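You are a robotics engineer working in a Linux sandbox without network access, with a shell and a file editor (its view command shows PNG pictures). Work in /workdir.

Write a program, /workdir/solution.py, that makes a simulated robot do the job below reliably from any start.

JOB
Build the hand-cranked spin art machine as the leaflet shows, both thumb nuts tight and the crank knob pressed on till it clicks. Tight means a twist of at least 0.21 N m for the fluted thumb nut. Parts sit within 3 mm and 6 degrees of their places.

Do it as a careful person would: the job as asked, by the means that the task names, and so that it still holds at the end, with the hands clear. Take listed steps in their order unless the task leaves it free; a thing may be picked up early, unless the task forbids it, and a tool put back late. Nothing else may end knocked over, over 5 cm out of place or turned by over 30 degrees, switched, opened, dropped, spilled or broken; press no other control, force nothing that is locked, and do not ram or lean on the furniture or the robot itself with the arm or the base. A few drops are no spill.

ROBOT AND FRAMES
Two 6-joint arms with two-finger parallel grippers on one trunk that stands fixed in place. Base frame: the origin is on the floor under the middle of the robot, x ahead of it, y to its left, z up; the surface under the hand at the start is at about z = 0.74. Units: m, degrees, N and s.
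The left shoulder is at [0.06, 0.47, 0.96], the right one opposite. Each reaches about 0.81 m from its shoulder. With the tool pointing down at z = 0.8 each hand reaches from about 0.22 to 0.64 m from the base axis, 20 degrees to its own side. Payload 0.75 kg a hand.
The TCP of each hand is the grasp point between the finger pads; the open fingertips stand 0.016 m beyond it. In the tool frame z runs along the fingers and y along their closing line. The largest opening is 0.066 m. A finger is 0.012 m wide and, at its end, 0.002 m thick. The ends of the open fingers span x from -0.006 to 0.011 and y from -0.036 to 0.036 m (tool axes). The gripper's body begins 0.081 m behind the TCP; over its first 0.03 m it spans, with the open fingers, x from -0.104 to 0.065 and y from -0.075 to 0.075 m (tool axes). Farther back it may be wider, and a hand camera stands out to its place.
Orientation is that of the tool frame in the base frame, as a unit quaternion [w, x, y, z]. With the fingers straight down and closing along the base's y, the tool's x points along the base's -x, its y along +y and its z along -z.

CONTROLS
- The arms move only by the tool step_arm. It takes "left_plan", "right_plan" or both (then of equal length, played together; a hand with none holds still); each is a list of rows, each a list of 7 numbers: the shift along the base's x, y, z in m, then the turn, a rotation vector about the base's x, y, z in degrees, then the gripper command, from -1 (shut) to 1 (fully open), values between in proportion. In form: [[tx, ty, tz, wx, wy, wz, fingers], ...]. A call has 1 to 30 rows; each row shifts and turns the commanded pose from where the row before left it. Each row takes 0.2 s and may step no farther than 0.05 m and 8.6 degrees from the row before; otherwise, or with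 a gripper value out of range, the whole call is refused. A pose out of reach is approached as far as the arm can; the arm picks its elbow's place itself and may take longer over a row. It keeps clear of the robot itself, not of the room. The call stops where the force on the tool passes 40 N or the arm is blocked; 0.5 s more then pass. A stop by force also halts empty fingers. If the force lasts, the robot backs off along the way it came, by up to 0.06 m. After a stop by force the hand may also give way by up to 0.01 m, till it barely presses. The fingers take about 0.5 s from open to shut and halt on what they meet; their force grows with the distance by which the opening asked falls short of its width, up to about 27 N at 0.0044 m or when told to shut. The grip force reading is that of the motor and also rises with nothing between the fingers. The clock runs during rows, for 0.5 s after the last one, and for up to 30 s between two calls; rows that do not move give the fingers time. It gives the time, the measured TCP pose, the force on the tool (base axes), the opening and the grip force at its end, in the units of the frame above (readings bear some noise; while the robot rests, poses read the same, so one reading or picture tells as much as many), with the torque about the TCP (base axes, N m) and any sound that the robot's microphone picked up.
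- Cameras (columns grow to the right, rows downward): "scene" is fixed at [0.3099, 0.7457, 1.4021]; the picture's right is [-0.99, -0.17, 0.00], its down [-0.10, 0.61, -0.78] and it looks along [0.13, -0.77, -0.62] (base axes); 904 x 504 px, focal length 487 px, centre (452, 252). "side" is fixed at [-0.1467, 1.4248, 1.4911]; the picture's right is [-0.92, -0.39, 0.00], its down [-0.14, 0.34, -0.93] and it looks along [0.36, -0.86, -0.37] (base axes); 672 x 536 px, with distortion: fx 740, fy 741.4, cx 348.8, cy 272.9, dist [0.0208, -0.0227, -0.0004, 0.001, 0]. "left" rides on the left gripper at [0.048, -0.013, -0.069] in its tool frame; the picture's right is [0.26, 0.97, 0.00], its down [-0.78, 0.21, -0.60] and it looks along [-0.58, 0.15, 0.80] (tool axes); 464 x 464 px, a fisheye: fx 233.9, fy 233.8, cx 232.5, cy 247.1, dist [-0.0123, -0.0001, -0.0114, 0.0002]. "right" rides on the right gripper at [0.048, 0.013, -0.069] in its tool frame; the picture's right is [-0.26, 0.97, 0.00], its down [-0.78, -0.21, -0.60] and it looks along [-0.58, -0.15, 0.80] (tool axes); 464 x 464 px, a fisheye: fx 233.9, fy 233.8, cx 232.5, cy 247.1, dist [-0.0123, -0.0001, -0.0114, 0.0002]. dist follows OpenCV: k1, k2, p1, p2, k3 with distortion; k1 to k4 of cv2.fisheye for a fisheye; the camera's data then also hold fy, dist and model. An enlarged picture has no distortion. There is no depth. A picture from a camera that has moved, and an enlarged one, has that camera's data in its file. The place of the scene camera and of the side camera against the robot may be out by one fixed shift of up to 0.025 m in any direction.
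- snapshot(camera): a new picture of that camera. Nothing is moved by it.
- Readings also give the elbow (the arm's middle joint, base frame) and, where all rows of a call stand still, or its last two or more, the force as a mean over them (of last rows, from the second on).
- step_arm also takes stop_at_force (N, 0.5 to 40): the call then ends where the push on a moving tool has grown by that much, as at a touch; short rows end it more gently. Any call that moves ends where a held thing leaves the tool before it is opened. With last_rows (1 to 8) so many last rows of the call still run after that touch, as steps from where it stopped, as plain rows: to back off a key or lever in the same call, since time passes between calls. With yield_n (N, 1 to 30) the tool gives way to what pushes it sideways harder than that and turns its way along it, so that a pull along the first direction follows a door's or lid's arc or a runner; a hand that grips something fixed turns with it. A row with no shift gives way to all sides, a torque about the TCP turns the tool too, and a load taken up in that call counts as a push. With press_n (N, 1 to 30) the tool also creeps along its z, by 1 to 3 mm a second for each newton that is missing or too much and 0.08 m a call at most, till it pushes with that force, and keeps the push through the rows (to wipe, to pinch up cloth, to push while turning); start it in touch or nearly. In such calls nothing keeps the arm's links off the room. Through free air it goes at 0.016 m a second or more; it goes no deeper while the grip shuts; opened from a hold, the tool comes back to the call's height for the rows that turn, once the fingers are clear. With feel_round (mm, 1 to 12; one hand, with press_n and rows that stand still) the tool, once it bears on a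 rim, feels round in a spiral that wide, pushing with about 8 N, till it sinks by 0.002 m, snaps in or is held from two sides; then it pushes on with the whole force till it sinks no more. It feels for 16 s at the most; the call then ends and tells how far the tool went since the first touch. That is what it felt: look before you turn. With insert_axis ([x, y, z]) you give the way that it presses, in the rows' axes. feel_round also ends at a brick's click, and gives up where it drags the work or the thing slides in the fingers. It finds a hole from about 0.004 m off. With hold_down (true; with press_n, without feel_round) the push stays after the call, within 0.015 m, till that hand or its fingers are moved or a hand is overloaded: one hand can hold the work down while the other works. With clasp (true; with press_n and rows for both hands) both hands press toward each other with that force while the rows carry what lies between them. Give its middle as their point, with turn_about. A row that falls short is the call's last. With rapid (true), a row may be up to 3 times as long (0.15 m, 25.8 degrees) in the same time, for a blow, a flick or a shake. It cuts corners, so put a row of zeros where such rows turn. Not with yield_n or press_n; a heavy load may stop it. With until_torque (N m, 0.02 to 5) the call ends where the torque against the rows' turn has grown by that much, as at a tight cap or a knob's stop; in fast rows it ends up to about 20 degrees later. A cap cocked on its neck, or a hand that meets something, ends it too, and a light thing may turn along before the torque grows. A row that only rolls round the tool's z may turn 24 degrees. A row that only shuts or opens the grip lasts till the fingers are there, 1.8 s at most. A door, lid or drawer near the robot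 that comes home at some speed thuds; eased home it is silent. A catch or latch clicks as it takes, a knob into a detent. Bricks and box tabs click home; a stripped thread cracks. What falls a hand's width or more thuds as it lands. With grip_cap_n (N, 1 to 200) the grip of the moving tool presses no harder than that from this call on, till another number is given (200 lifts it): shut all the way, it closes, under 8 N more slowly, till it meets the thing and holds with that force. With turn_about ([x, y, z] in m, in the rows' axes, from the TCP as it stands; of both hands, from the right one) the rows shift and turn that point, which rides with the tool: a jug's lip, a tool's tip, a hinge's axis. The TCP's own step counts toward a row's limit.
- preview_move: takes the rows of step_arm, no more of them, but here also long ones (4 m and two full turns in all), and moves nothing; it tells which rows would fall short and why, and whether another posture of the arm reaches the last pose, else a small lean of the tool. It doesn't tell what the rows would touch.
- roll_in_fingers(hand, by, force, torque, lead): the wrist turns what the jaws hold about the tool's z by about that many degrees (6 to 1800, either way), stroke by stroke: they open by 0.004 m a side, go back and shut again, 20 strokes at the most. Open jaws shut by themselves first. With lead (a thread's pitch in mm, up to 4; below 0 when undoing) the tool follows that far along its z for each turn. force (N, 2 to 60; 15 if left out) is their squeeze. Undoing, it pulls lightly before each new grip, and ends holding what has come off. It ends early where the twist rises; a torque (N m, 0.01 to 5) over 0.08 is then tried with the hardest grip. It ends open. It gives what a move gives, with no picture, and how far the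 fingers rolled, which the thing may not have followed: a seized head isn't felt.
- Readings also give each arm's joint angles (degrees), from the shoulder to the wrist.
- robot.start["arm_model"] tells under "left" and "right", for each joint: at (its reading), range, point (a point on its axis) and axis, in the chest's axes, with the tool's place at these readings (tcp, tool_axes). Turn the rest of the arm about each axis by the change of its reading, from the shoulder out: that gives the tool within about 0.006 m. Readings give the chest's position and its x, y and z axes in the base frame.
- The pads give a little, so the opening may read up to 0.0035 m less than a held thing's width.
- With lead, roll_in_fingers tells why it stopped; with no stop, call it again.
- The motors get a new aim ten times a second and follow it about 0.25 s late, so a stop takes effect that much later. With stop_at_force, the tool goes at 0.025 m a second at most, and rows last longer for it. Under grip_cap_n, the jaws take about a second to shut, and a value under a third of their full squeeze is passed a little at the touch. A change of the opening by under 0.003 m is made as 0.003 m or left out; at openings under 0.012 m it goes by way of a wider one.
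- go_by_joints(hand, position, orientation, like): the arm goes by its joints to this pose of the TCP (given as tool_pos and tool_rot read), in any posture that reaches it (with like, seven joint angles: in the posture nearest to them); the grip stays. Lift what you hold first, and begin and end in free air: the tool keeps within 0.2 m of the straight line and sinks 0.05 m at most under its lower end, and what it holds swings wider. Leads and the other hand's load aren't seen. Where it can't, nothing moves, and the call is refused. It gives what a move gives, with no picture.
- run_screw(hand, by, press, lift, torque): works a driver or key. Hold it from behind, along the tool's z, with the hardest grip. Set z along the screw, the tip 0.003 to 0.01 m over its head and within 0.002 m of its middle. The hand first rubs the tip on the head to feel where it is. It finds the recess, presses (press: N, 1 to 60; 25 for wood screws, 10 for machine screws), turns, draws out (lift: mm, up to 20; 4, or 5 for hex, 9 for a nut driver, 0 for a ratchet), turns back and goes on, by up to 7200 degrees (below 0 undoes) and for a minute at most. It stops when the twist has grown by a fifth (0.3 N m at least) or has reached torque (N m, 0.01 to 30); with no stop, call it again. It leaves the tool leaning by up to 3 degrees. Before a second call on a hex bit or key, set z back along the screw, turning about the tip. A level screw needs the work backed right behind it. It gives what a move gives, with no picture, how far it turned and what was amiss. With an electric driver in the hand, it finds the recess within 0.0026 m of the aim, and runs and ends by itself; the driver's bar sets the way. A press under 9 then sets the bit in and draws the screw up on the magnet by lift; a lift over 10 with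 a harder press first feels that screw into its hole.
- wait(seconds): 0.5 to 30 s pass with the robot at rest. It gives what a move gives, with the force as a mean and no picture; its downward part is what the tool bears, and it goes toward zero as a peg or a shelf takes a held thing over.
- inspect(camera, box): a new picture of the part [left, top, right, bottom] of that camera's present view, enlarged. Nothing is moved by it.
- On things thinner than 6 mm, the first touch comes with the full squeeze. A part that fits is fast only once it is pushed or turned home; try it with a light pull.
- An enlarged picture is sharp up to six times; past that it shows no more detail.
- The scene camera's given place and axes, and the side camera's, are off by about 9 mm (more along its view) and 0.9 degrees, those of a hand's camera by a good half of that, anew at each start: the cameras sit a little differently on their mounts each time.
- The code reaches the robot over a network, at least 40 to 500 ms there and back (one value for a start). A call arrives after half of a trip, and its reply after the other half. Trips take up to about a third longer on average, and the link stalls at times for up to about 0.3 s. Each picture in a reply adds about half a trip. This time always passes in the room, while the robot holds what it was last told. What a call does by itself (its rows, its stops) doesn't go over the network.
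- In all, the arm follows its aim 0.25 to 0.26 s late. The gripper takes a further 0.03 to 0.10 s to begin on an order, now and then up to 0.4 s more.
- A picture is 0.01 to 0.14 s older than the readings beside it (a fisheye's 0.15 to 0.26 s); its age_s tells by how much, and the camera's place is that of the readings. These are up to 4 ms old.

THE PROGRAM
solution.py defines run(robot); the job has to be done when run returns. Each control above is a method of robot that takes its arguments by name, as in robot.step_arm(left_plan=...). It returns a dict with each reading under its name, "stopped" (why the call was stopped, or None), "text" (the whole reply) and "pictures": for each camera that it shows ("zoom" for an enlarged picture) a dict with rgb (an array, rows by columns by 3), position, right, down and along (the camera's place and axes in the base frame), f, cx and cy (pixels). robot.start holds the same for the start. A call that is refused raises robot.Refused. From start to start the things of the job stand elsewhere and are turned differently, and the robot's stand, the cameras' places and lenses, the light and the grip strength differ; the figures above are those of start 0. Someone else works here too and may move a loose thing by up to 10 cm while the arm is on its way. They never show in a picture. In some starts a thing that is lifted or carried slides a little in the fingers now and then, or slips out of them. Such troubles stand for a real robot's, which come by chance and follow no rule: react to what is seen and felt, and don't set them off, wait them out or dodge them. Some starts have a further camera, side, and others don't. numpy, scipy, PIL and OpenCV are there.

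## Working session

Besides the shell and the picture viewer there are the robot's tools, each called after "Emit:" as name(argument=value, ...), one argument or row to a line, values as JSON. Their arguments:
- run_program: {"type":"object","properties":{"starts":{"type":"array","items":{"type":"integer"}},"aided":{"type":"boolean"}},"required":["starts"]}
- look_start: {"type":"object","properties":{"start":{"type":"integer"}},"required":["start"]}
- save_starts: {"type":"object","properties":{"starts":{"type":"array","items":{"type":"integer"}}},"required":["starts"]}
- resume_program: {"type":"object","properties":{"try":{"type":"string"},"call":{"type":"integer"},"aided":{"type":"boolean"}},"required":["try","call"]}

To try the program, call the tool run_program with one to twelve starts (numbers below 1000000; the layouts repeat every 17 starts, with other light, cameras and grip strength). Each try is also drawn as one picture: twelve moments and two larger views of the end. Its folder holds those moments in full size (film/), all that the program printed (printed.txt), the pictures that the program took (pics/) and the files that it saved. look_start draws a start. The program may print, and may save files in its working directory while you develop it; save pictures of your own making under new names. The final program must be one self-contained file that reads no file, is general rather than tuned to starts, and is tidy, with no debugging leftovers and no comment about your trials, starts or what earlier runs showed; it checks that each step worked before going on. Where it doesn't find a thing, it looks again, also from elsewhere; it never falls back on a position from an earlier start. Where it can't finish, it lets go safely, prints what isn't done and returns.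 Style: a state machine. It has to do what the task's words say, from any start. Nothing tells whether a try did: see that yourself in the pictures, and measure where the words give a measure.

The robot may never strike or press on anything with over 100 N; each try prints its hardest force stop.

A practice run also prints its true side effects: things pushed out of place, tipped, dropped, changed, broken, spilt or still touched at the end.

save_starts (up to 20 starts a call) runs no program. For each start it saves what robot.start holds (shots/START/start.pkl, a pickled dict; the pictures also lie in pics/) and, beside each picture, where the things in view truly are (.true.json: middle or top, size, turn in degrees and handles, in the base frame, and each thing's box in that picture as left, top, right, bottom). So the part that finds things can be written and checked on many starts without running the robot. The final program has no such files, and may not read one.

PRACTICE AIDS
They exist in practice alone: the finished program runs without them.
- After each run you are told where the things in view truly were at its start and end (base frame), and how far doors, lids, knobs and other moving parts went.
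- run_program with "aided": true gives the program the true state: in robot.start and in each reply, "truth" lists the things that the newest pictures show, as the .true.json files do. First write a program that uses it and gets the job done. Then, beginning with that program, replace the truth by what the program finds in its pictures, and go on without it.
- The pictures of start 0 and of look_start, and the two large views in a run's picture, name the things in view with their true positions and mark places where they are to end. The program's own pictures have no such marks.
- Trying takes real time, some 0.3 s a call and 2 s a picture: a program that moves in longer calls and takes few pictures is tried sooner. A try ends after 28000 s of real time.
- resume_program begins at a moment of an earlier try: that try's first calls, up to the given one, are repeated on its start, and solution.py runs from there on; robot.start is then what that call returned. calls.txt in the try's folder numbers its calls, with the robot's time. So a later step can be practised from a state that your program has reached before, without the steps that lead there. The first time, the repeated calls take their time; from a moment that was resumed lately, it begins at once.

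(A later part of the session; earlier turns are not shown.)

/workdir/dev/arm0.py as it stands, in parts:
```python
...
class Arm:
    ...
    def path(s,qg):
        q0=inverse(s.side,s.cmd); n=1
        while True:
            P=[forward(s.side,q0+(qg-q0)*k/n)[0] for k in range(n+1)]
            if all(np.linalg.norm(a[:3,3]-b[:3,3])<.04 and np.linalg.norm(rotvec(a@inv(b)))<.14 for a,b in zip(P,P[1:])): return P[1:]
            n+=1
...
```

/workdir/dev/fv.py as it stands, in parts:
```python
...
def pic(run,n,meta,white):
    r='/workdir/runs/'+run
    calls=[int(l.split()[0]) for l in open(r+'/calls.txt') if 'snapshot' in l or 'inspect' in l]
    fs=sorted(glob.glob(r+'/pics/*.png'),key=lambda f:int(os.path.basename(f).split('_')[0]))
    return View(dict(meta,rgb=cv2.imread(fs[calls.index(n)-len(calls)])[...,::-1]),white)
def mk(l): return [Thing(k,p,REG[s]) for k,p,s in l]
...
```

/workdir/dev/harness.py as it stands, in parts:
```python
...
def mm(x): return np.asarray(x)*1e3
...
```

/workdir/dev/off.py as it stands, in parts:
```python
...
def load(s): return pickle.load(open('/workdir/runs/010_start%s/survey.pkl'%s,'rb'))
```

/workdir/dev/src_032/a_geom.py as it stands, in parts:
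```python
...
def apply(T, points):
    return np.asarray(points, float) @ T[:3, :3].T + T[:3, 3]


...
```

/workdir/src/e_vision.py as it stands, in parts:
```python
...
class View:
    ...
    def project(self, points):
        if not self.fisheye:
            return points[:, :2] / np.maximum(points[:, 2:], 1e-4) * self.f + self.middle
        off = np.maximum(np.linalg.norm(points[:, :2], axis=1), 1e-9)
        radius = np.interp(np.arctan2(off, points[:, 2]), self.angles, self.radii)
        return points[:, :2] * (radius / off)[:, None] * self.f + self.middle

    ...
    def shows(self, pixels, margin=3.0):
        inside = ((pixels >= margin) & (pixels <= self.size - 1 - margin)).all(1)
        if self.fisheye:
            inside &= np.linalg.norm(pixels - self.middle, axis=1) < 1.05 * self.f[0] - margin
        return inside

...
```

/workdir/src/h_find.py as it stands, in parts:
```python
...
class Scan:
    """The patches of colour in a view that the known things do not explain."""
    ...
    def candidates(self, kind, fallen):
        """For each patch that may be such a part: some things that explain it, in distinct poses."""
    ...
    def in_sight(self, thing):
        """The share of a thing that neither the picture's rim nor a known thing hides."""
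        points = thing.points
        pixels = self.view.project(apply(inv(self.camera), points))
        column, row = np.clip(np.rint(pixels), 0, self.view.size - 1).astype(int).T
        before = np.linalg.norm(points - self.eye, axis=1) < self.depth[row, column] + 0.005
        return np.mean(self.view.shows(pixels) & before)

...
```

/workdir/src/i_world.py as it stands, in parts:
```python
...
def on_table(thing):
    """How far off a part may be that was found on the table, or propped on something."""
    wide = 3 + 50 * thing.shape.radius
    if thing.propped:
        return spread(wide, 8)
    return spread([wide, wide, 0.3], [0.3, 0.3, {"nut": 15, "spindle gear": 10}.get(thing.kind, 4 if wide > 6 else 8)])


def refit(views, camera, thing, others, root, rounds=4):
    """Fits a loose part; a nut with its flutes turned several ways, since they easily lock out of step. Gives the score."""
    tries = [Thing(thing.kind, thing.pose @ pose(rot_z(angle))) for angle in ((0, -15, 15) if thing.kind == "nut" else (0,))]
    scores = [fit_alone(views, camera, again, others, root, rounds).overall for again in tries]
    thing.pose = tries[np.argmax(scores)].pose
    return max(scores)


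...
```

```bash
cd /workdir/dev; time python3 rh.py 032_ nut; cat q12.py; cat off.py | head -50
```

```text
{'nut': [81, 93, 73, 80]}
"""offline discover on a logged view, using the zooms that followed it"""
from fv import *
import harness,types
harness.log=lambda *a:None; harness.snap=lambda *a:None
for a in sys.argv[2:]:
    s,n=a.split(':'); run='%s_start%s'%(os.environ.get('RUN','032'),s); F=pickle.load(open('/workdir/runs/%s/fits.pkl'%run,'rb'))
    f=min([f for f in F if f['tag']=='disc'][::-1],key=lambda f:abs(f['n']-int(n))); th=[t for t in mk(f['things']) if t.kind not in('nut','knob')]; V=pic(run,*f['views'][0])
    Z=[pic(run,*v) for g in F if g['views'][0][0]==f['views'][0][0] for v in g['views'][1:]]
    scan=Scan(V,f['camera'],th)
    for kind in sys.argv[1].split(','):
        for gs in scan.candidates(kind,False):
            out=[]
            for g in gs:
                h=Thing(kind,g.pose); old=e_vision.fit_alone([V],f['camera'],h,th,on_table(g)).overall
                g.score=refit([V],f['camera'],g,th,on_table(g)); inside=apply(inv(f['camera']),g.points); zs=[z for z in Z if z.shows(z.project(inside)).all()]
                z=(e_vision.fit_alone(zs[:1],f['camera'],h,th,on_table(g)/2).overall,refit(zs[:1],f['camera'],g,th,on_table(g)/2)) if zs else (0,0)
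                out.append((z[1],g.score,'%s %s old %.0f/%.0f new %.0f/%.0f sight %.2f'%(kind,np.round(mm(g.middle)),old*100,z[0]*100,g.score*100,z[1]*100,scan.in_sight(g))))
            print(a,max(out)[2])
from viz import *
from g_arm import *
import time
NAMES={'spin art base':'base','brass bush':'bush','spacer pillar':'pillar','bridge bar':'bridge','splash bowl':'bowl','canvas cradle':'cradle','mini canvas':'canvas','guard ring':'ring'}
def true_things(tr):
    out=[];nb=0
    for t in tr:
        k=NAMES.get(t['name'],t['name'])
        if k=='spin paint bottle': k=('pink bottle','teal bottle')[nb]; nb+=1
        if k in SHAPES: out.append(Thing(k,tpose(t)))
    return out
def fake_arm(side,B):
    a=Arm.__new__(Arm); a.side=side; a.belief=B; a.error=np.zeros(24); B.reset(a,np.diag(Arm.SPREAD)); a.held=None; a.opening=OPEN; a.looked_at=None
    a.mount=pose(None,(.048,0,-.069)); return a
def set_arm(a,l):
    a.q,a.mount=l['q'],l['mount']
    if a.looked_at is None: a.looked_at=a.q
    travel=np.linalg.norm(a.q-a.looked_at); kept=np.ones(24); kept[18:]=np.exp(-travel/30)
    a.belief.fade(a,kept,np.diag(a.SPREAD*np.sqrt(1-kept**2))); a.error,a.looked_at=a.error*kept,a.q
def load(s): return pickle.load(open('/workdir/runs/010_start%s/survey.pkl'%s,'rb'))
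real	0m21.465s
user	0m21.070s
sys	0m0.326s
```

```bash
cd /workdir; cat src/l_task.py
```

```text
from k_plan import *


# ---------------------------------------------------------------- the job

# A part, what it goes on, its seat there (mm), the heights over the seat at which it meets a guide (mm),
# and the angle after which it looks the same again if it is to lie in line with the base.
Step = collections.namedtuple("Step", "kind support seat entries period")
STEPS = (*(Step("bush", "base", (x, 0, BUSH_FOOT), (33,), 0) for x in (CRANK_X, MIDDLE_X, SPINDLE_X)),
         Step("crank gear", "base", (CRANK_X, 0, GEAR_FOOT), (25,), 90),
         Step("double gear", "base", (MIDDLE_X, 0, GEAR_FOOT), (25,), 0),
         Step("spindle gear", "base", (SPINDLE_X, 0, GEAR_FOOT), (25,), 90),
         *(Step("pillar", "base", (x, 0, PLATE_TOP), (59,), 0) for x in (STUD_X, -STUD_X)),
         Step("bridge", "base", (0, 0, BRIDGE_FOOT), (37, 21), 0),
         *(Step("nut", "base", (x, 0, BRIDGE_TOP), (10,), 0) for x in (STUD_X, -STUD_X)),
         Step("teal bottle", "base", (-STUD_X, HOLDER_Y, PLATE_TOP), (14.3,), 0),
         Step("pink bottle", "base", (-STUD_X, -HOLDER_Y, PLATE_TOP), (14.3,), 0),
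         Step("bowl", "bridge", (SPINDLE_X, 0, 8), (12,), 0),
         Step("cradle", "spindle gear", (0, 0, 57.3), (12.7,), 180),
         Step("canvas", "cradle", (0, 0, 17), (7,), 0),
         Step("ring", "bowl", (0, 0, RING_FOOT), (8.4,), 0),
         Step("crank arm", "crank gear", (0, 0, 41.5), (12.5,), 360),
         Step("knob", "crank arm", (CRANK_THROW, 0, 12), (15.8,), 0))
TURNS = {"bridge": (0,), "cradle": (0, 90, 180, 270), "canvas": (0, 180), "crank arm": (0, 90, 180, 270)}
# What turns with the works: a part, what rides on it, which of the two is gripped to turn them, and their period.
TURNING = (("crank arm", "knob", "knob", 360), ("cradle", "canvas", "cradle", 180))
LANDMARKS = ("bridge", "bowl", "ring")
PATIENCE = 12
PITCH, FLUTE, ROLL_END, STROKES = 0.00125, 45, 154, 13
FULL_TWIST, LASTING_TWIST = 0.4, 0.3
HALF_TOOTH = 13


class Builder:
    """The state machine. Each state is a method that gives the next state, or None at the end."""

    def __init__(self, robot):
        self.robot, self.world = robot, World(robot)
        self.arm = self.move = self.attempt = self.trouble = None
        self.surveyed = False
        self.begin(0)

    def begin(self, done):
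        self.done, self.tries, self.world.setbacks, self.world.shunned = done, collections.Counter(), 0, []
        self.scouted, self.tight, self.spin = False, False, 0.0

    def run(self, state):
        while state:
            try:
                state = state()
            except (Setback, self.robot.Refused, np.linalg.LinAlgError) as setback:
                self.trouble, state = setback, self.recover

    @property
    def step(self):
        return STEPS[min(self.done, len(STEPS) - 1)]

    @property
    def support(self):
        return self.world.first(self.step.support)

    @property
    def clicked(self):
        return any(arm.clicked for arm in self.world.arms.values())

    def count(self, what):
        self.tries[what] += 1
        return self.tries[what]

    # -- getting about

    def travel(self, arm, goal):
        for other in self.world.arms.values():
            if other is not arm:
                self.park(other)
        self.fly(arm, goal)

    def fly(self, arm, goal):
        self.arm, arm.parked = arm, False
        arm.take_aim()
        arm.glide(Space(self.world).route(arm, goal))

    def park(self, arm):
        if not arm.parked:
            self.fly(arm, pose(tool_rotation(0), (0.25, 0.42 * SIDES[arm.side], 1.03)))
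            arm.parked = True

    def rise(self, height=HOVER, pace=0.012):
        self.arm.line(within_reach(self.arm, raised(self.arm.hand, height)), pace, free=False)

    def view(self, arm, point, distance, heading=0, lean=0):
        """Brings the arm's camera to look at a point. Tells whether it can get there."""
        goal = viewpoint(Space(self.world), arm, point, distance, heading, lean)
        if goal is not None:
            arm.asked = OPEN
            self.travel(arm, goal)
            arm.rest()
        return goal is not None

    def nearer_arm(self, point):
        return self.world.arms["left" if point[1] > 0 else "right"]

    # -- finding things

    def calibrate(self):
        """Each arm learns its errors from its own fingers and from the base."""
        world = self.world
        for side, arm in world.arms.items():
            for x, y in ((0.43, 0.1), (0.43, -0.1), (0.35, 0.25), (0.5, 0.0), (0.35, -0.25)):
                if self.view(arm, (x, y * SIDES[side], TABLE_Z), 0.33, -15 * SIDES[side]) and arm.calibrate_mount() \
                        and (world.base in world.look(arm) if world.base else world.find_base(arm)):
                    break
            else:
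                raise Setback("the base is not to be seen")
            for heading, lean, distance in ((-60, 15, 0.3), (15, 25, 0.27)):
                if self.view(arm, world.base.middle + (0, 0.05 * SIDES[side], 0), distance, heading * SIDES[side], lean):
                    world.observe(arm, [arm.picture(), arm.close_up(world.base.points)], [world.base])
        return self.survey

    def vantages(self, wander=0.0):
        grid = np.array([(x, side * y, 0) for side in (-1, 1) for x, y in ((-0.1, 0.12), (0.15, 0.12), (0.15, 0.42), (-0.1, 0.42))])
        random = np.random.default_rng(self.count("vantages"))
        return [(self.world.base.pose[:3, 3] + offset + wander * random.uniform(-1, 1, 3) * (0.07, 0.12, 0),
                 wander * random.uniform(-70, 70)) for offset in grid]

    def scan(self, point, heading, distance, kinds):
        world, arm = self.world, self.nearer_arm(point)
        if self.view(arm, point, distance, heading):
            world.look(arm)
            if not world.leaflet:
                world.find_leaflet(arm)
            world.discover(arm, kinds or world.missing())

    def survey(self):
        for point, heading in self.vantages():
            self.scan(point, heading, 0.3, KIT)
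        for point, heading in self.vantages(1.0):
            if self.world.missing():
                self.scan(point, heading, 0.25, None)
        self.surveyed = True
        return self.choose

    def search(self):
        """Looks for the part that is due, first round where it was, and from new places each time."""
        world, kind = self.world, self.step.kind
        if self.count("search") > PATIENCE or self.tries["in vain"] > 4:
            self.trouble = f"the {kind} is not to be found"
            return self.give_up
        if self.tries["search"] > 1:
            world.fallen.add(kind)
        if self.tries["in vain"]:
            world.distrust()
        places = self.vantages(1.0)
        for lost in [thing for thing in world.things if thing.kind == kind and thing.doubted][-1:]:
            places.sort(key=lambda place: np.linalg.norm(place[0] - lost.middle))
            places = [(lost.middle, heading) for _, heading in places[:2]] + places
        known = len(world.loose(kind))
        for point, heading in places:
            if len(world.loose(kind)) <= known:
                self.scan(point, heading, 0.24, None)
        self.tries["in vain"] += not world.loose(kind)
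        return self.choose

    def scout(self):
        """Looks at the square that the next part goes on."""
        gear = self.support
        top = apply(gear.pose, (0, 0, self.step.seat[2] / 1e3))
        for arm in sorted(self.world.arms.values(), key=lambda arm: -top[1] * SIDES[arm.side]):
            for heading in (-30, 15):
                if self.view(arm, top, 0.16, heading * SIDES[arm.side], 10):
                    self.world.observe(arm, [arm.picture()], self.landmarks())
                    self.scouted = self.world.find_square(arm, gear)
                    if self.scouted:
                        return self.choose
        raise Setback(f"the square on the {gear.kind} is not to be seen")

    def landmarks(self):
        return [self.world.base] + [thing for thing in self.world.certain if thing.seat is not None and thing.kind not in SQUARES
                                    and thing.kind in (*LANDMARKS, self.step.support)]

    # -- choosing

    def seats(self, part):
        """The poses in which the part is in its place, and what it costs that they are out of line with the base."""
        step, support = self.step, self.support
        place = apply(support.pose, np.array(step.seat) / 1e3)
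        angles = yaw(support.pose) + support.square + np.array(TURNS.get(step.kind, ANY_WAY), float)
        askew = np.abs(wrapped(angles - yaw(self.world.base.pose), step.period or 360)) * bool(step.period)
        overhangs = (step.kind == "crank arm") & (askew > askew.min())
        costs = np.where(overhangs, np.inf, np.minimum(askew / 15, 1) + askew / 90)
        return np.array([pose(rot_z(angle - part.square), place) for angle in angles]), costs

    def best_move(self):
        parts, seat = self.world.loose(self.step.kind), apply(self.support.pose, np.array(self.step.seat) / 1e3)
        parts = [part for part in parts if np.linalg.norm((part.middle - seat)[:2]) < 0.04] or parts
        move = cheapest_move(clearing(self.world) if self.step.kind == "teal bottle" else ())
        if move is NO_MOVE:
            move = plan(self.world, parts, *self.seats(parts[0]), self.step.entries[0] / 1e3 + 0.015)
        return move

    def choose(self):
        if self.done == len(STEPS):
            return self.straighten
        kind = self.step.kind
        if self.count("choice") % PATIENCE == 0:
            raise Setback(f"there is no headway with the {kind}")
        lost = kind in self.world.fallen and kind in self.world.missing()
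        if not self.world.loose(kind) or lost and not self.tries["search"]:
            return self.search
        if self.step.support in SQUARES and not self.scouted:
            return self.scout
        self.move = self.best_move()
        part = self.world.loose(kind)[0]
        if kind == "bridge" and self.move.cost > 7 and self.count("tow") <= 2 and self.push(part, towing(self.world, part)):
            return self.choose
        if self.move is NO_MOVE and self.count("shove") % 3 and self.push(part, shoving(self.world, part)):
            return self.choose
        if self.move is NO_MOVE:
            for part in self.world.loose(kind):
                part.doubted = True
            raise Setback(f"the {kind} can't be taken")
        return self.approach

    # -- fetching

    def hover(self, arm, part, grasp):
        """Goes over a part and looks whether it is still there."""
        self.travel(arm, within_reach(arm, backed(part.pose @ grasp, HOVER)))
        arm.rest()
        self.world.look(arm)
        there = self.world.confirm(arm, part, self.round_pad(part, grasp))
        if not there:
            self.world.fallen |= {part.kind} if self.count("gone") > 1 else set()
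            self.world.discover(arm, self.world.missing())
        return there

    @staticmethod
    def round_pad(part, grasp):
        points = part.points
        return points[(np.linalg.norm(points - apply(part.pose @ grasp, PAD), axis=1) < 0.065) | (part.shape.radius < 0.06)]

    def approach(self):
        move = self.move
        arm, part, planned = move.arm, move.part, move.part.middle
        arm.asked, self.attempt = opening_for(move.grasp.width), part.pose @ move.grasp.taken
        if not self.hover(arm, part, move.grasp.taken):
            return self.choose
        if part.kind in SQUARES and tilt(part.pose) < 20:
            self.world.find_square(arm, part)
        self.move = self.best_move() if self.world.loose(self.step.kind) else NO_MOVE
        if self.move.part is not part or self.move.arm is not arm:
            if self.count("rethink") % 2 or np.linalg.norm(part.middle - planned) > 0.008:
                return self.choose
            self.move = move
        off = difference(backed(part.pose @ self.move.grasp.taken, HOVER), arm.hand)
        arm.asked = opening_for(self.move.grasp.width)
        if np.linalg.norm(off[:2]) > 0.012 or np.linalg.norm(off[3:]) > 0.15:
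            if not self.hover(arm, part, self.move.grasp.taken):
                return self.choose
        return self.take

    def reach_down(self, arm, part, grasp):
        """Lowers the fingers to a pose on the part, with a last look on the way."""
        arm.home_in(within_reach(arm, backed(part.pose @ grasp, HOVER)), PAD, 0.003, tries=2)
        arm.line(backed(part.pose @ grasp, 0.012), 0.015)
        arm.rest()
        view = arm.picture()
        if part.seat is not None:
            self.world.observe(arm, [view], self.landmarks())
        elif not self.world.confirm(arm, part, self.round_pad(part, grasp)):
            raise Setback(f"the {part.kind} is not where it was")
        goal = part.pose @ grasp
        arm.line(backed(goal, 0.004), 0.006)
        arm.home_in(backed(goal, 0.004), PAD, 0.0012, 0.03, 3)
        arm.line(goal, 0.004, free=False)
        arm.home_in(goal, PAD, 0.0015, 0.03, 1, free=False)

    def take(self):
        arm, part, grasp = self.arm, self.move.part, self.move.grasp
        self.attempt = part.pose @ grasp.taken
        self.reach_down(arm, part, grasp.taken)
        arm.grip(0)
        if not self.grips():
            self.world.belief.reset(part, on_table(part))
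            raise Setback(f"the fingers missed the {part.kind}")
        self.world.things.remove(part)
        arm.held, arm.grasp = part, grasp.held
        if part.points[:, 2].min() < TABLE_Z + 0.004 and not part.propped:
            part.home = part.pose
        part.propped = False
        if part.kind == "nut" and self.depth_on_guide() and tilt(part.pose) < 5:
            return self.tighten
        self.lift()
        arm.rest()
        self.look_at_hold()
        self.attempt = None
        return self.carry

    def depth_on_guide(self):
        """How far down the held part is on the guide that leads to its seat."""
        arm = self.arm
        off = difference(arm.hand @ inv(arm.grasp), self.seats(arm.held)[0][0])
        return max(self.step.entries[0] / 1e3 - off[2], 0) * (np.linalg.norm(off[:2]) < 0.005)

    def lift(self):
        self.rise(0.015 + self.depth_on_guide(), 0.008)

    def grips(self):
        return -0.006 < self.arm.opening - self.move.grasp.width < 0.003

    def look_at_hold(self, *also):
        arm = self.arm
        if not self.grips():
            raise Setback(f"the {arm.held.kind} has slipped")
        arm.own_things()
        views = [arm.picture(), arm.close_up(np.vstack([self.round_pad(arm.held, arm.grasp), *also]))]
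        self.world.check_hold(arm, views)
        return views

    def push(self, part, way):
        """Slides a part over the table with the shut fingers. Tells whether there was a way to try."""
        if not way:
            return False
        (arm, touch, slide), before = way, part.pose
        arm.asked = 0.02
        if self.hover(arm, part, touch) and np.linalg.norm(difference(part.pose, before)[3:]) < 0.4:
< truncated lines 327-370 >
...) - 0.0005 * min(stalls, 4)
            search = max(stalls - 2, 0)
            aside = bias + sway * min(search / 2, 1.5) * np.array([np.cos(2.4 * search), np.sin(2.4 * search)])
            turn = np.radians(twist) * min(stalls, 4) / 4 * (-1) ** stalls
            arm.nudge(twisted(self.goal, np.r_[aside, level, 0, 0, turn]) @ arm.grasp, inv(arm.grasp)[:3, 3], lever,
                      free=level > clear)
            stalls = stalls + 1 if self.offset[2] > lowest - 0.0008 else 0
            lowest = min(lowest, self.offset[2]) if stalls == 0 else lowest
            bias = np.clip(bias - 0.6 * self.offset[:2], -0.002, 0.002) if stalls in (1, 2) else bias * 0.7
        return self.offset[2] <= height + 0.001

    def set_down(self):
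        self.arm.rest()
        self.look_at_hold()
        self.sink(0.005)
        for height, patience in ((0.0015, 6), (0.0, 2)):
            self.feed(height, 0.0, patience=patience, clear=0.002)
        return self.topple if self.move.topples else self.release

    def topple(self):
        """Lets a tilted part fall on its feet, and draws the fingers out from under it."""
        arm, part = self.arm, self.arm.held
        self.hand_over()
        arm.grip(OPEN)
        arm.line(within_reach(arm, withdrawn(arm.hand, part)), 0.01, free=False)
        self.rise()
        part.doubted = True
        self.world.fallen.add(part.kind)
        return self.choose

    def line_up(self, entry):
        """Looks at the part and its seat, and brings the part's mouth right over its guide."""
        arm, world = self.arm, self.world
        arm.rest()
        guide = apply(self.goal, np.outer((0, entry), UP))
        views = self.look_at_hold(guide)
        if arm.held.score < GOOD_FIT and self.count("unclear") <= 2:
            raise Setback(f"it is unclear how the {arm.held.kind} is held")
        world.observe(arm, views, self.landmarks())
        for height in (entry + 0.008, entry + 0.004):
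            if self.offset[2] > height + 0.0015:
                self.sink(height, 0.004, free=True)
        self.centre(min(self.offset[2], entry + 0.004), free=True)
        if np.linalg.norm(self.offset[:2]) > 0.004:
            self.tries["retry"] += 1
            raise Setback(f"the {arm.held.kind} can't be brought over its seat")

    def centre(self, height, free=False):
        arm = self.arm
        arm.home_in(self.hand_over_goal(height), inv(arm.grasp)[:3, 3], 0.0009, np.clip(arm.held.shape.radius, 0.04, 0.16), 3,
                    free=free)

    def ease(self):
        """Frees a part that is held up on its guide: lifts it a little, sets it straight and turns a gear's teeth on."""
        height = self.offset[2] + 0.003
        self.sink(height)
        self.arm.rest()
        self.look_at_hold()
        if "gear" in self.step.kind:
            self.spin += np.sign(self.arm.rolled) * HALF_TOOTH / self.count("spin") ** 0.5
        self.sink(height)
        self.centre(height)

    def insert(self):
        step = self.step
        for arm in self.world.arms.values():
            arm.clicked = False
        for entry in [entry / 1e3 for entry in step.entries]:
            self.line_up(entry)
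            if step.kind == "nut":
                for patience in (3, 7):
                    if self.offset[2] > entry - 0.001:
                        self.feed(entry - 0.003, patience=patience, clear=entry)
                return self.tighten
            if not self.feed(max(entry - 0.006, 0.0), twist=4 * (step.kind in TURNS), clear=entry):
                raise Setback(f"the {step.kind} does not go on")
        low, stride = (0.003, 0.002) if step.kind == "knob" else (0.001, 0.004)
        for attempt in range(3):
            away = np.clip(-self.offset[:2], -0.0012, 0.0012) * bool(attempt)
            if attempt:
                self.ease()
            self.feed(low, 0.0005 + 0.0005 * attempt, 4 * ("gear" in step.kind), 4 + attempt, stride=stride, bias=away)
            if self.offset[2] < low + 0.0025:
                return self.release
        raise Setback(f"the {step.kind} does not go home")

    def hand_over(self):
        """The held part is taken to stay where it is."""
        arm = self.arm
        arm.own_things()
        self.world.add(arm.held, on_table(arm.held))
        arm.held = None

    def let_go(self):
        self.arm.grip(opening_for(self.move.grasp.width))
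        self.arm.line(within_reach(self.arm, backed(self.arm.hand, HOVER)), 0.012, free=False)

    def release(self):
        arm, part, goal = self.arm, self.arm.held, self.goal
        self.hand_over()
        self.let_go()
        if self.move.spot is not None:
            part.pose = goal
            if not self.hover(arm, part, self.move.grasp.held):
                self.world.fallen.add(part.kind)
            return self.choose
        return self.press if part.kind == "knob" else self.check

    def tighten(self):
        """Screws the nut down stroke by stroke, briskly while it is high, till it takes the full twist."""
        arm, height, turned = self.arm, self.offset[2], 0.0
        start = shift(*(self.goal[:3, 3] - apply(arm.hand, ON_AXIS))[:2]) @ arm.hand
        self.hand_over()
        for _ in range(STROKES):
            before = arm.rolled
            brisk = height - (turned + ROLL_END - before) / 360 * PITCH > 0.0006
            try:
                arm.roll(ROLL_END - before, 23.9 if brisk else 8, until_torque=0.2)
            except Stopped:
                self.tight = self.grips() and self.twist_home()
            turned += arm.rolled - before
            if self.tight or not self.grips():
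                break
            arm.grip(opening_for(self.move.grasp.width))
            arm.take_aim()
            arm.roll(-FLUTE * ((arm.rolled + ROLL_END + 8) // FLUTE), 23.9)
            lower = arm.joints_for(raised(start, -min(turned / 360 * PITCH, height)))
            arm.home_in(arm.hand_at(np.r_[lower[:5], arm.q[5]]), PAD, 0.001, tries=2, free=False)
            arm.grip(0)
        self.let_go()
        return self.check

    def twist_home(self):
        """Turns on a little at a time. Tells whether the nut has taken the full twist."""
        arm = self.arm
        for _ in range(14):
            arm.roll(1.2, 2)
            if arm.twist > FULL_TWIST:
                arm.rest(1.0)
                if arm.twist > LASTING_TWIST:
                    return True
        return False

    def press(self):
        """Pushes the knob down with the shut fingers, harder and harder till it clicks."""
        knob = self.move.part
        arm, touch = pressing(self.world, knob)
        arm.asked = OPEN
        self.travel(arm, within_reach(arm, raised(knob.pose @ touch, 0.03)))
        arm.rest()
        found, aside = self.measure(), np.zeros(2)
        if found.score < GOOD_FIT or np.linalg.norm(difference(found.pose, self.goal)[:2]) > 0.004:
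            return self.check
        top = pose(knob.pose[:3, :3], found.pose[:3, 3]) @ touch
        arm.grip(0)
        for height in (0.008, 0.003):
            arm.line(raised(top, height), 0.005)
        arm.home_in(raised(top, 0.003), (0, 0, TIP), 0.001, 0.03, 3)
        with contextlib.suppress(Stopped):
            for depth in np.arange(0.003, 0.06, 0.003):
                aside += 0.7 * arm.miss(top, (0, 0, TIP))[:2]
                arm.follow([arm.joints_for(shift(*aside, -depth) @ top)], free=False)
                if self.clicked or arm.force[2] > 36:
                    break
        self.rise(0.004, 0.002)
        self.rise(0.03)
        arm.grip(OPEN)
        return self.check

    def measure(self):
        """The part as one look finds it near its seat."""
        arm, world, part = self.arm, self.world, self.move.part
        part.pose = self.goal
        views = [arm.picture(), arm.close_up(self.round_pad(part, self.move.grasp.held))]
        world.observe(arm, views, self.landmarks())
        others, tries = [thing for thing in world.scene(arm) if thing is not part], []
        for height in np.arange(0, self.step.entries[0] / 1e3, 0.006):
            tries.append(Thing(part.kind, raised(self.goal, height)))
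            tries[-1].score = fit_alone(views, arm.camera, tries[-1], others, spread([1, 1, 3], [2, 2, 10]), 5).overall
            if tries[-1].score > GOOD_FIT + 0.15:
                break
        return max(tries, key=lambda thing: thing.score)

    def in_seat(self, found):
        off = difference(found.pose, self.goal)
        return found.score > GOOD_FIT and np.linalg.norm(off[:2]) < 0.003 and tilt(found.pose) < 4 \
            and abs(off[2]) < (0.003 if self.tight else 0.002)

    def check(self):
        """Looks whether the part is in its seat, if need be from other sides. If it isn't, it counts as loose again."""
        arm, world, part = self.arm, self.world, self.move.part
        arm.rest()
        world.settle()
        last_known, looks = part.pose, [self.measure()]
        for heading in (-45, 0):
            if not self.in_seat(looks[-1]) and self.view(arm, part.middle, 0.17 + part.shape.radius, heading * SIDES[arm.side], 25):
                looks.append(self.measure())
        if part.kind == "knob" and self.in_seat(looks[-1]) and not self.clicked:
            self.trouble = "the knob does not click"
            return self.press if self.count("press") < 3 else self.give_up
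        if not (self.in_seat(looks[-1]) or part.kind == "knob" and self.clicked) or part.kind == "nut" and not self.tight:
            found = max(looks, key=lambda thing: thing.score)
            part.doubted = found.score < GOOD_FIT
            part.pose = last_known if part.doubted else found.pose
            world.fallen.add(part.kind)
            world.belief.tie(part, world.base, spread([1, 1, 1.5], [1, 1, 5]))
            raise Setback(f"the {part.kind} is not in its seat")
        part.pose = pose(rot_z(yaw(looks[-1].pose)), (*looks[-1].pose[:2, 3], self.goal[2, 3]))
        part.seat, part.doubted = inv(world.base.pose) @ part.pose, False
        world.settle()
        self.begin(self.done + 1)
        return self.choose

    def straighten(self):
        """The press on the knob may have turned the works. Brings the crank, then the cradle, in line with the base."""
        world = self.world
        for wheel, rider, handle, period in TURNING:
            wheel, rider, handle = map(world.first, (wheel, rider, handle))
            seat = next(step.seat for step in STEPS if step.kind == rider.kind)
            rider.seat = wheel.seat @ shift(*np.array(seat) / 1e3)
            rider.pose = world.base.pose @ rider.seat
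            arm = self.nearer_arm(wheel.middle - (0, 0.03, 0))
            for heading, lean in ((-30, 5), (10, 5), (-60, 20), (35, 20)):
                if self.view(arm, rider.middle, 0.2, heading * SIDES[arm.side], lean):
                    world.observe(arm, [arm.picture()], [world.base, *map(world.first, LANDMARKS)])
                    if world.find_turn(arm, wheel, rider, range(-90, 90, 10)):
                        break
            else:
                self.trouble = f"the {wheel.kind} and the {rider.kind} are not to be seen in their place"
                return self.give_up
            askew = wrapped(yaw(wheel.pose) - yaw(world.base.pose), period)
            if abs(askew) > 3.5 and self.count(wheel.kind) <= 3:
                self.turn(handle, -askew, wheel.pose[:3, 3], (wheel, rider))
                return self.straighten
        return self.finish

    def turn(self, handle, degrees, axis, riders):
        """Grips a seated part and swings it about an upright axis."""
        move = cheapest_move(Planner(self.world, handle, [swung(handle.pose, degrees, axis)]).direct())
        if move is not NO_MOVE:
            arm, opening = move.arm, opening_for(move.grasp.width)
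            arm.asked = opening
            self.travel(arm, within_reach(arm, raised(handle.pose @ move.grasp.held, HOVER)))
            arm.rest()
            self.world.observe(arm, [arm.picture()], [self.world.base, *map(self.world.first, LANDMARKS)])
            self.reach_down(arm, handle, move.grasp.held)
            arm.grip(0)
            start = arm.hand
            arm.glide([swung(start, angle, axis) for angle in np.linspace(0, degrees, 12)], 0.004, free=False)
            arm.home_in(swung(start, degrees, axis), PAD, 0.001, tries=2, free=False)
            for thing in riders:
                thing.pose = swung(thing.pose, degrees, axis)
                thing.seat = inv(self.world.base.pose) @ thing.pose
            arm.grip(opening)
            self.rise()

    # -- ends

    def recover(self):
        """Gets the hand free after a setback. A held part is tried again, and now and then taken anew."""
        arm, world = self.arm, self.world
        world.setbacks += 1
        if world.setbacks > PATIENCE:
            return self.give_up
        if self.attempt is not None:
            world.shunned, self.attempt = [*world.shunned, self.attempt], None
        if arm and arm.held and self.grips():
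            self.lift()
            if self.count("retry") < 3 and arm.held.score > GOOD_FIT:
                return self.carry
            self.tries["retry"] = 0
            return self.put_back
        over_seat = arm and arm.held and self.move.spot is None and np.linalg.norm(self.offset[:2]) < 0.06
        if arm and arm.held:
            arm.held.doubted = True
            world.fallen.add(arm.held.kind)
            self.hand_over()
        if arm:
            arm.grip(max(arm.asked, opening_for(arm.opening)))
            self.rise()
        return self.check if over_seat else self.choose if self.surveyed else self.calibrate

    def put_back(self):
        if self.move.part.home is not None:
            self.move = self.move._replace(spot=self.move.part.home, topples=False)
        return self.carry

    def give_up(self):
        """Tells what is not done, and sets down what is held."""
        left = [step.kind for step in STEPS[self.done:]] or ["lining up the crank and the cradle"]
        print(f"Not done: {', '.join(left)} ({self.trouble})")
        arm = self.arm
        with contextlib.suppress(Setback, self.robot.Refused):
            if arm and arm.held and arm.held.home is not None:
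                self.lift()
                self.put_back()
                self.carry()
                self.set_down()
        with contextlib.suppress(Setback, self.robot.Refused):
            if arm:
                if arm.held:
                    self.hand_over()
                arm.grip(max(arm.asked, opening_for(arm.opening)))
                self.rise()
        return self.finish

    def finish(self):
        for arm in 2 * list(self.world.arms.values()):
            with contextlib.suppress(Setback, self.robot.Refused):
                self.park(arm)


def run(robot):
    builder = Builder(robot)
    builder.run(builder.calibrate)
```

```bash
cd /workdir/dev; cat > q15.py <<'EOF'
"""nut-vs-knob scores on logged discoveries of knobs and nuts"""
from fv import *
import harness,types
harness.log=lambda *a:None; harness.snap=lambda *a:None
for r in sorted(glob.glob('/workdir/runs/%s*'%sys.argv[1])):
    run=os.path.basename(r); F=pickle.load(open(r+'/fits.pkl','rb'))
    last=F[-1]; 
    done=set()
    for f in F:
        if f['tag']=='obs' and len(f['views'])>1 and any(s[0] in('nut','knob') for s in f['sub']) and f['n']<200:
            subs=mk(f['sub']); th=[t for t in mk(f['things'])+subs if t.kind not in('nut','knob')]
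            V=pic(run,*f['views'][0]); Z=[pic(run,*v) for v in f['views'][1:]]
            scan=Scan(V,f['camera'],th); res=collections.defaultdict(dict)
            for kind in('nut','knob'):
                for gs in scan.candidates(kind,False):
                    for g in gs:
                        if scan.in_sight(g)<.75: continue
                        g.score=refit([V],f['camera'],g,th,on_table(g)); inside=apply(inv(f['camera']),g.points); zs=[z for z in Z if z.shows(z.project(inside)).all()]
                        z=refit(zs[:1],f['camera'],g,th,on_table(g)/2) if zs and g.score>.5 else 0
                        key=next((k for k in res if np.linalg.norm(np.array(k)-mm(g.middle)[:2])<20),tuple(np.round(mm(g.middle)[:2]).astype(int).tolist()))
                        res[key][kind]=max(res[key].get(kind,(0,0)),(round(z*100),round(g.score*100)))
            for k,v in res.items():
                if max(x[0] for x in v.values())>50: print(run[9:],f['n'],k,v,flush=True)
EOF
time python3 q15.py 032_
```

```text
80 43 (245, -67) {'nut': (32, 64), 'knob': (98, 100)}
80 43 (265, -175) {'nut': (80, 97), 'knob': (52, 84)}
80 43 (286, -331) {'nut': (98, 100), 'knob': (0, 50)}
81 38 (215, -146) {'nut': (0, 46), 'knob': (53, 54)}
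81 38 (289, -52) {'nut': (73, 93), 'knob': (43, 79)}
81 38 (323, 105) {'nut': (42, 51), 'knob': (79, 81)}
81 38 (318, -362) {'nut': (100, 100), 'knob': (44, 54)}
81 59 (218, 138) {'nut': (0, 43), 'knob': (60, 83)}
81 59 (289, -53) {'nut': (98, 97), 'knob': (59, 72)}
81 59 (420, 312) {'knob': (66, 70)}
82 40 (313, -71) {'nut': (75, 91), 'knob': (66, 83)}
82 40 (427, -431) {'nut': (100, 96), 'knob': (45, 62)}
82 52 (428, -431) {'nut': (90, 96), 'knob': (39, 62)}
82 52 (217, -410) {'knob': (60, 50)}
82 52 (295, -506) {'knob': (53, 74)}
82 61 (312, -72) {'nut': (99, 96), 'knob': (82, 82)}
82 61 (254, 209) {'nut': (0, 49), 'knob': (67, 100)}
82 90 (427, -432) {'nut': (89, 99), 'knob': (38, 56)}
82 90 (380, -295) {'knob': (63, 51)}
82 99 (478, 266) {'knob': (63, 79)}
83 43 (296, -145) {'nut': (82, 98), 'knob': (32, 76)}
83 43 (275, -369) {'nut': (89, 95), 'knob': (53, 53)}
83 64 (295, -146) {'nut': (100, 97), 'knob': (34, 57)}
83 64 (284, 106) {'nut': (42, 74), 'knob': (95, 100)}
84 39 (339, 111) {'nut': (87, 90), 'knob': (49, 75)}
84 39 (354, 154) {'nut': (36, 52), 'knob': (95, 82)}
84 39 (360, -288) {'nut': (99, 99), 'knob': (48, 63)}
85 37 (336, -258) {'nut': (84, 97), 'knob': (42, 53)}
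85 37 (355, 19) {'nut': (54, 78), 'knob': (52, 67)}
85 37 (342, -334) {'nut': (90, 100), 'knob': (51, 77)}
85 58 (353, 37) {'nut': (29, 66), 'knob': (90, 90)}
85 58 (285, 239) {'knob': (66, 75)}
86 37 (301, 18) {'nut': (76, 86), 'knob': (56, 65)}
86 37 (312, -142) {'nut': (74, 96), 'knob': (53, 91)}
86 37 (552, 226) {'nut': (0, 34), 'knob': (89, 100)}
86 67 (218, 367) {'nut': (32, 51), 'knob': (60, 66)}
87 38 (210, 23) {'nut': (38, 59), 'knob': (68, 74)}
87 38 (220, -228) {'nut': (81, 91), 'knob': (58, 69)}
87 38 (316, -603) {'nut': (99, 67), 'knob': (47, 75)}
87 58 (212, 33) {'nut': (21, 61), 'knob': (100, 100)}
88 39 (348, -170) {'nut': (87, 99), 'knob': (34, 78)}
88 39 (485, 219) {'nut': (0, 31), 'knob': (88, 75)}
88 39 (472, -462) {'nut': (96, 94), 'knob': (52, 61)}
89 40 (304, -353) {'nut': (99, 100), 'knob': (49, 70)}
89 40 (357, -294) {'nut': (88, 99), 'knob': (45, 87)}
89 72 (398, 161) {'nut': (0, 49), 'knob': (75, 90)}
90 39 (306, -47) {'nut': (74, 88), 'knob': (44, 74)}
90 39 (322, -104) {'nut': (90, 90), 'knob': (34, 68)}
90 58 (321, 201) {'nut': (30, 51), 'knob': (89, 100)}
91 41 (326, -90) {'nut': (85, 91), 'knob': (41, 67)}
91 41 (352, -225) {'nut': (83, 100), 'knob': (46, 62)}
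91 61 (348, 201) {'nut': (23, 56), 'knob': (87, 100)}
91 61 (262, 137) {'knob': (51, 65)}
91 61 (455, 331) {'knob': (51, 59)}
real	0m28.882s
user	0m28.484s
sys	0m0.238s
```

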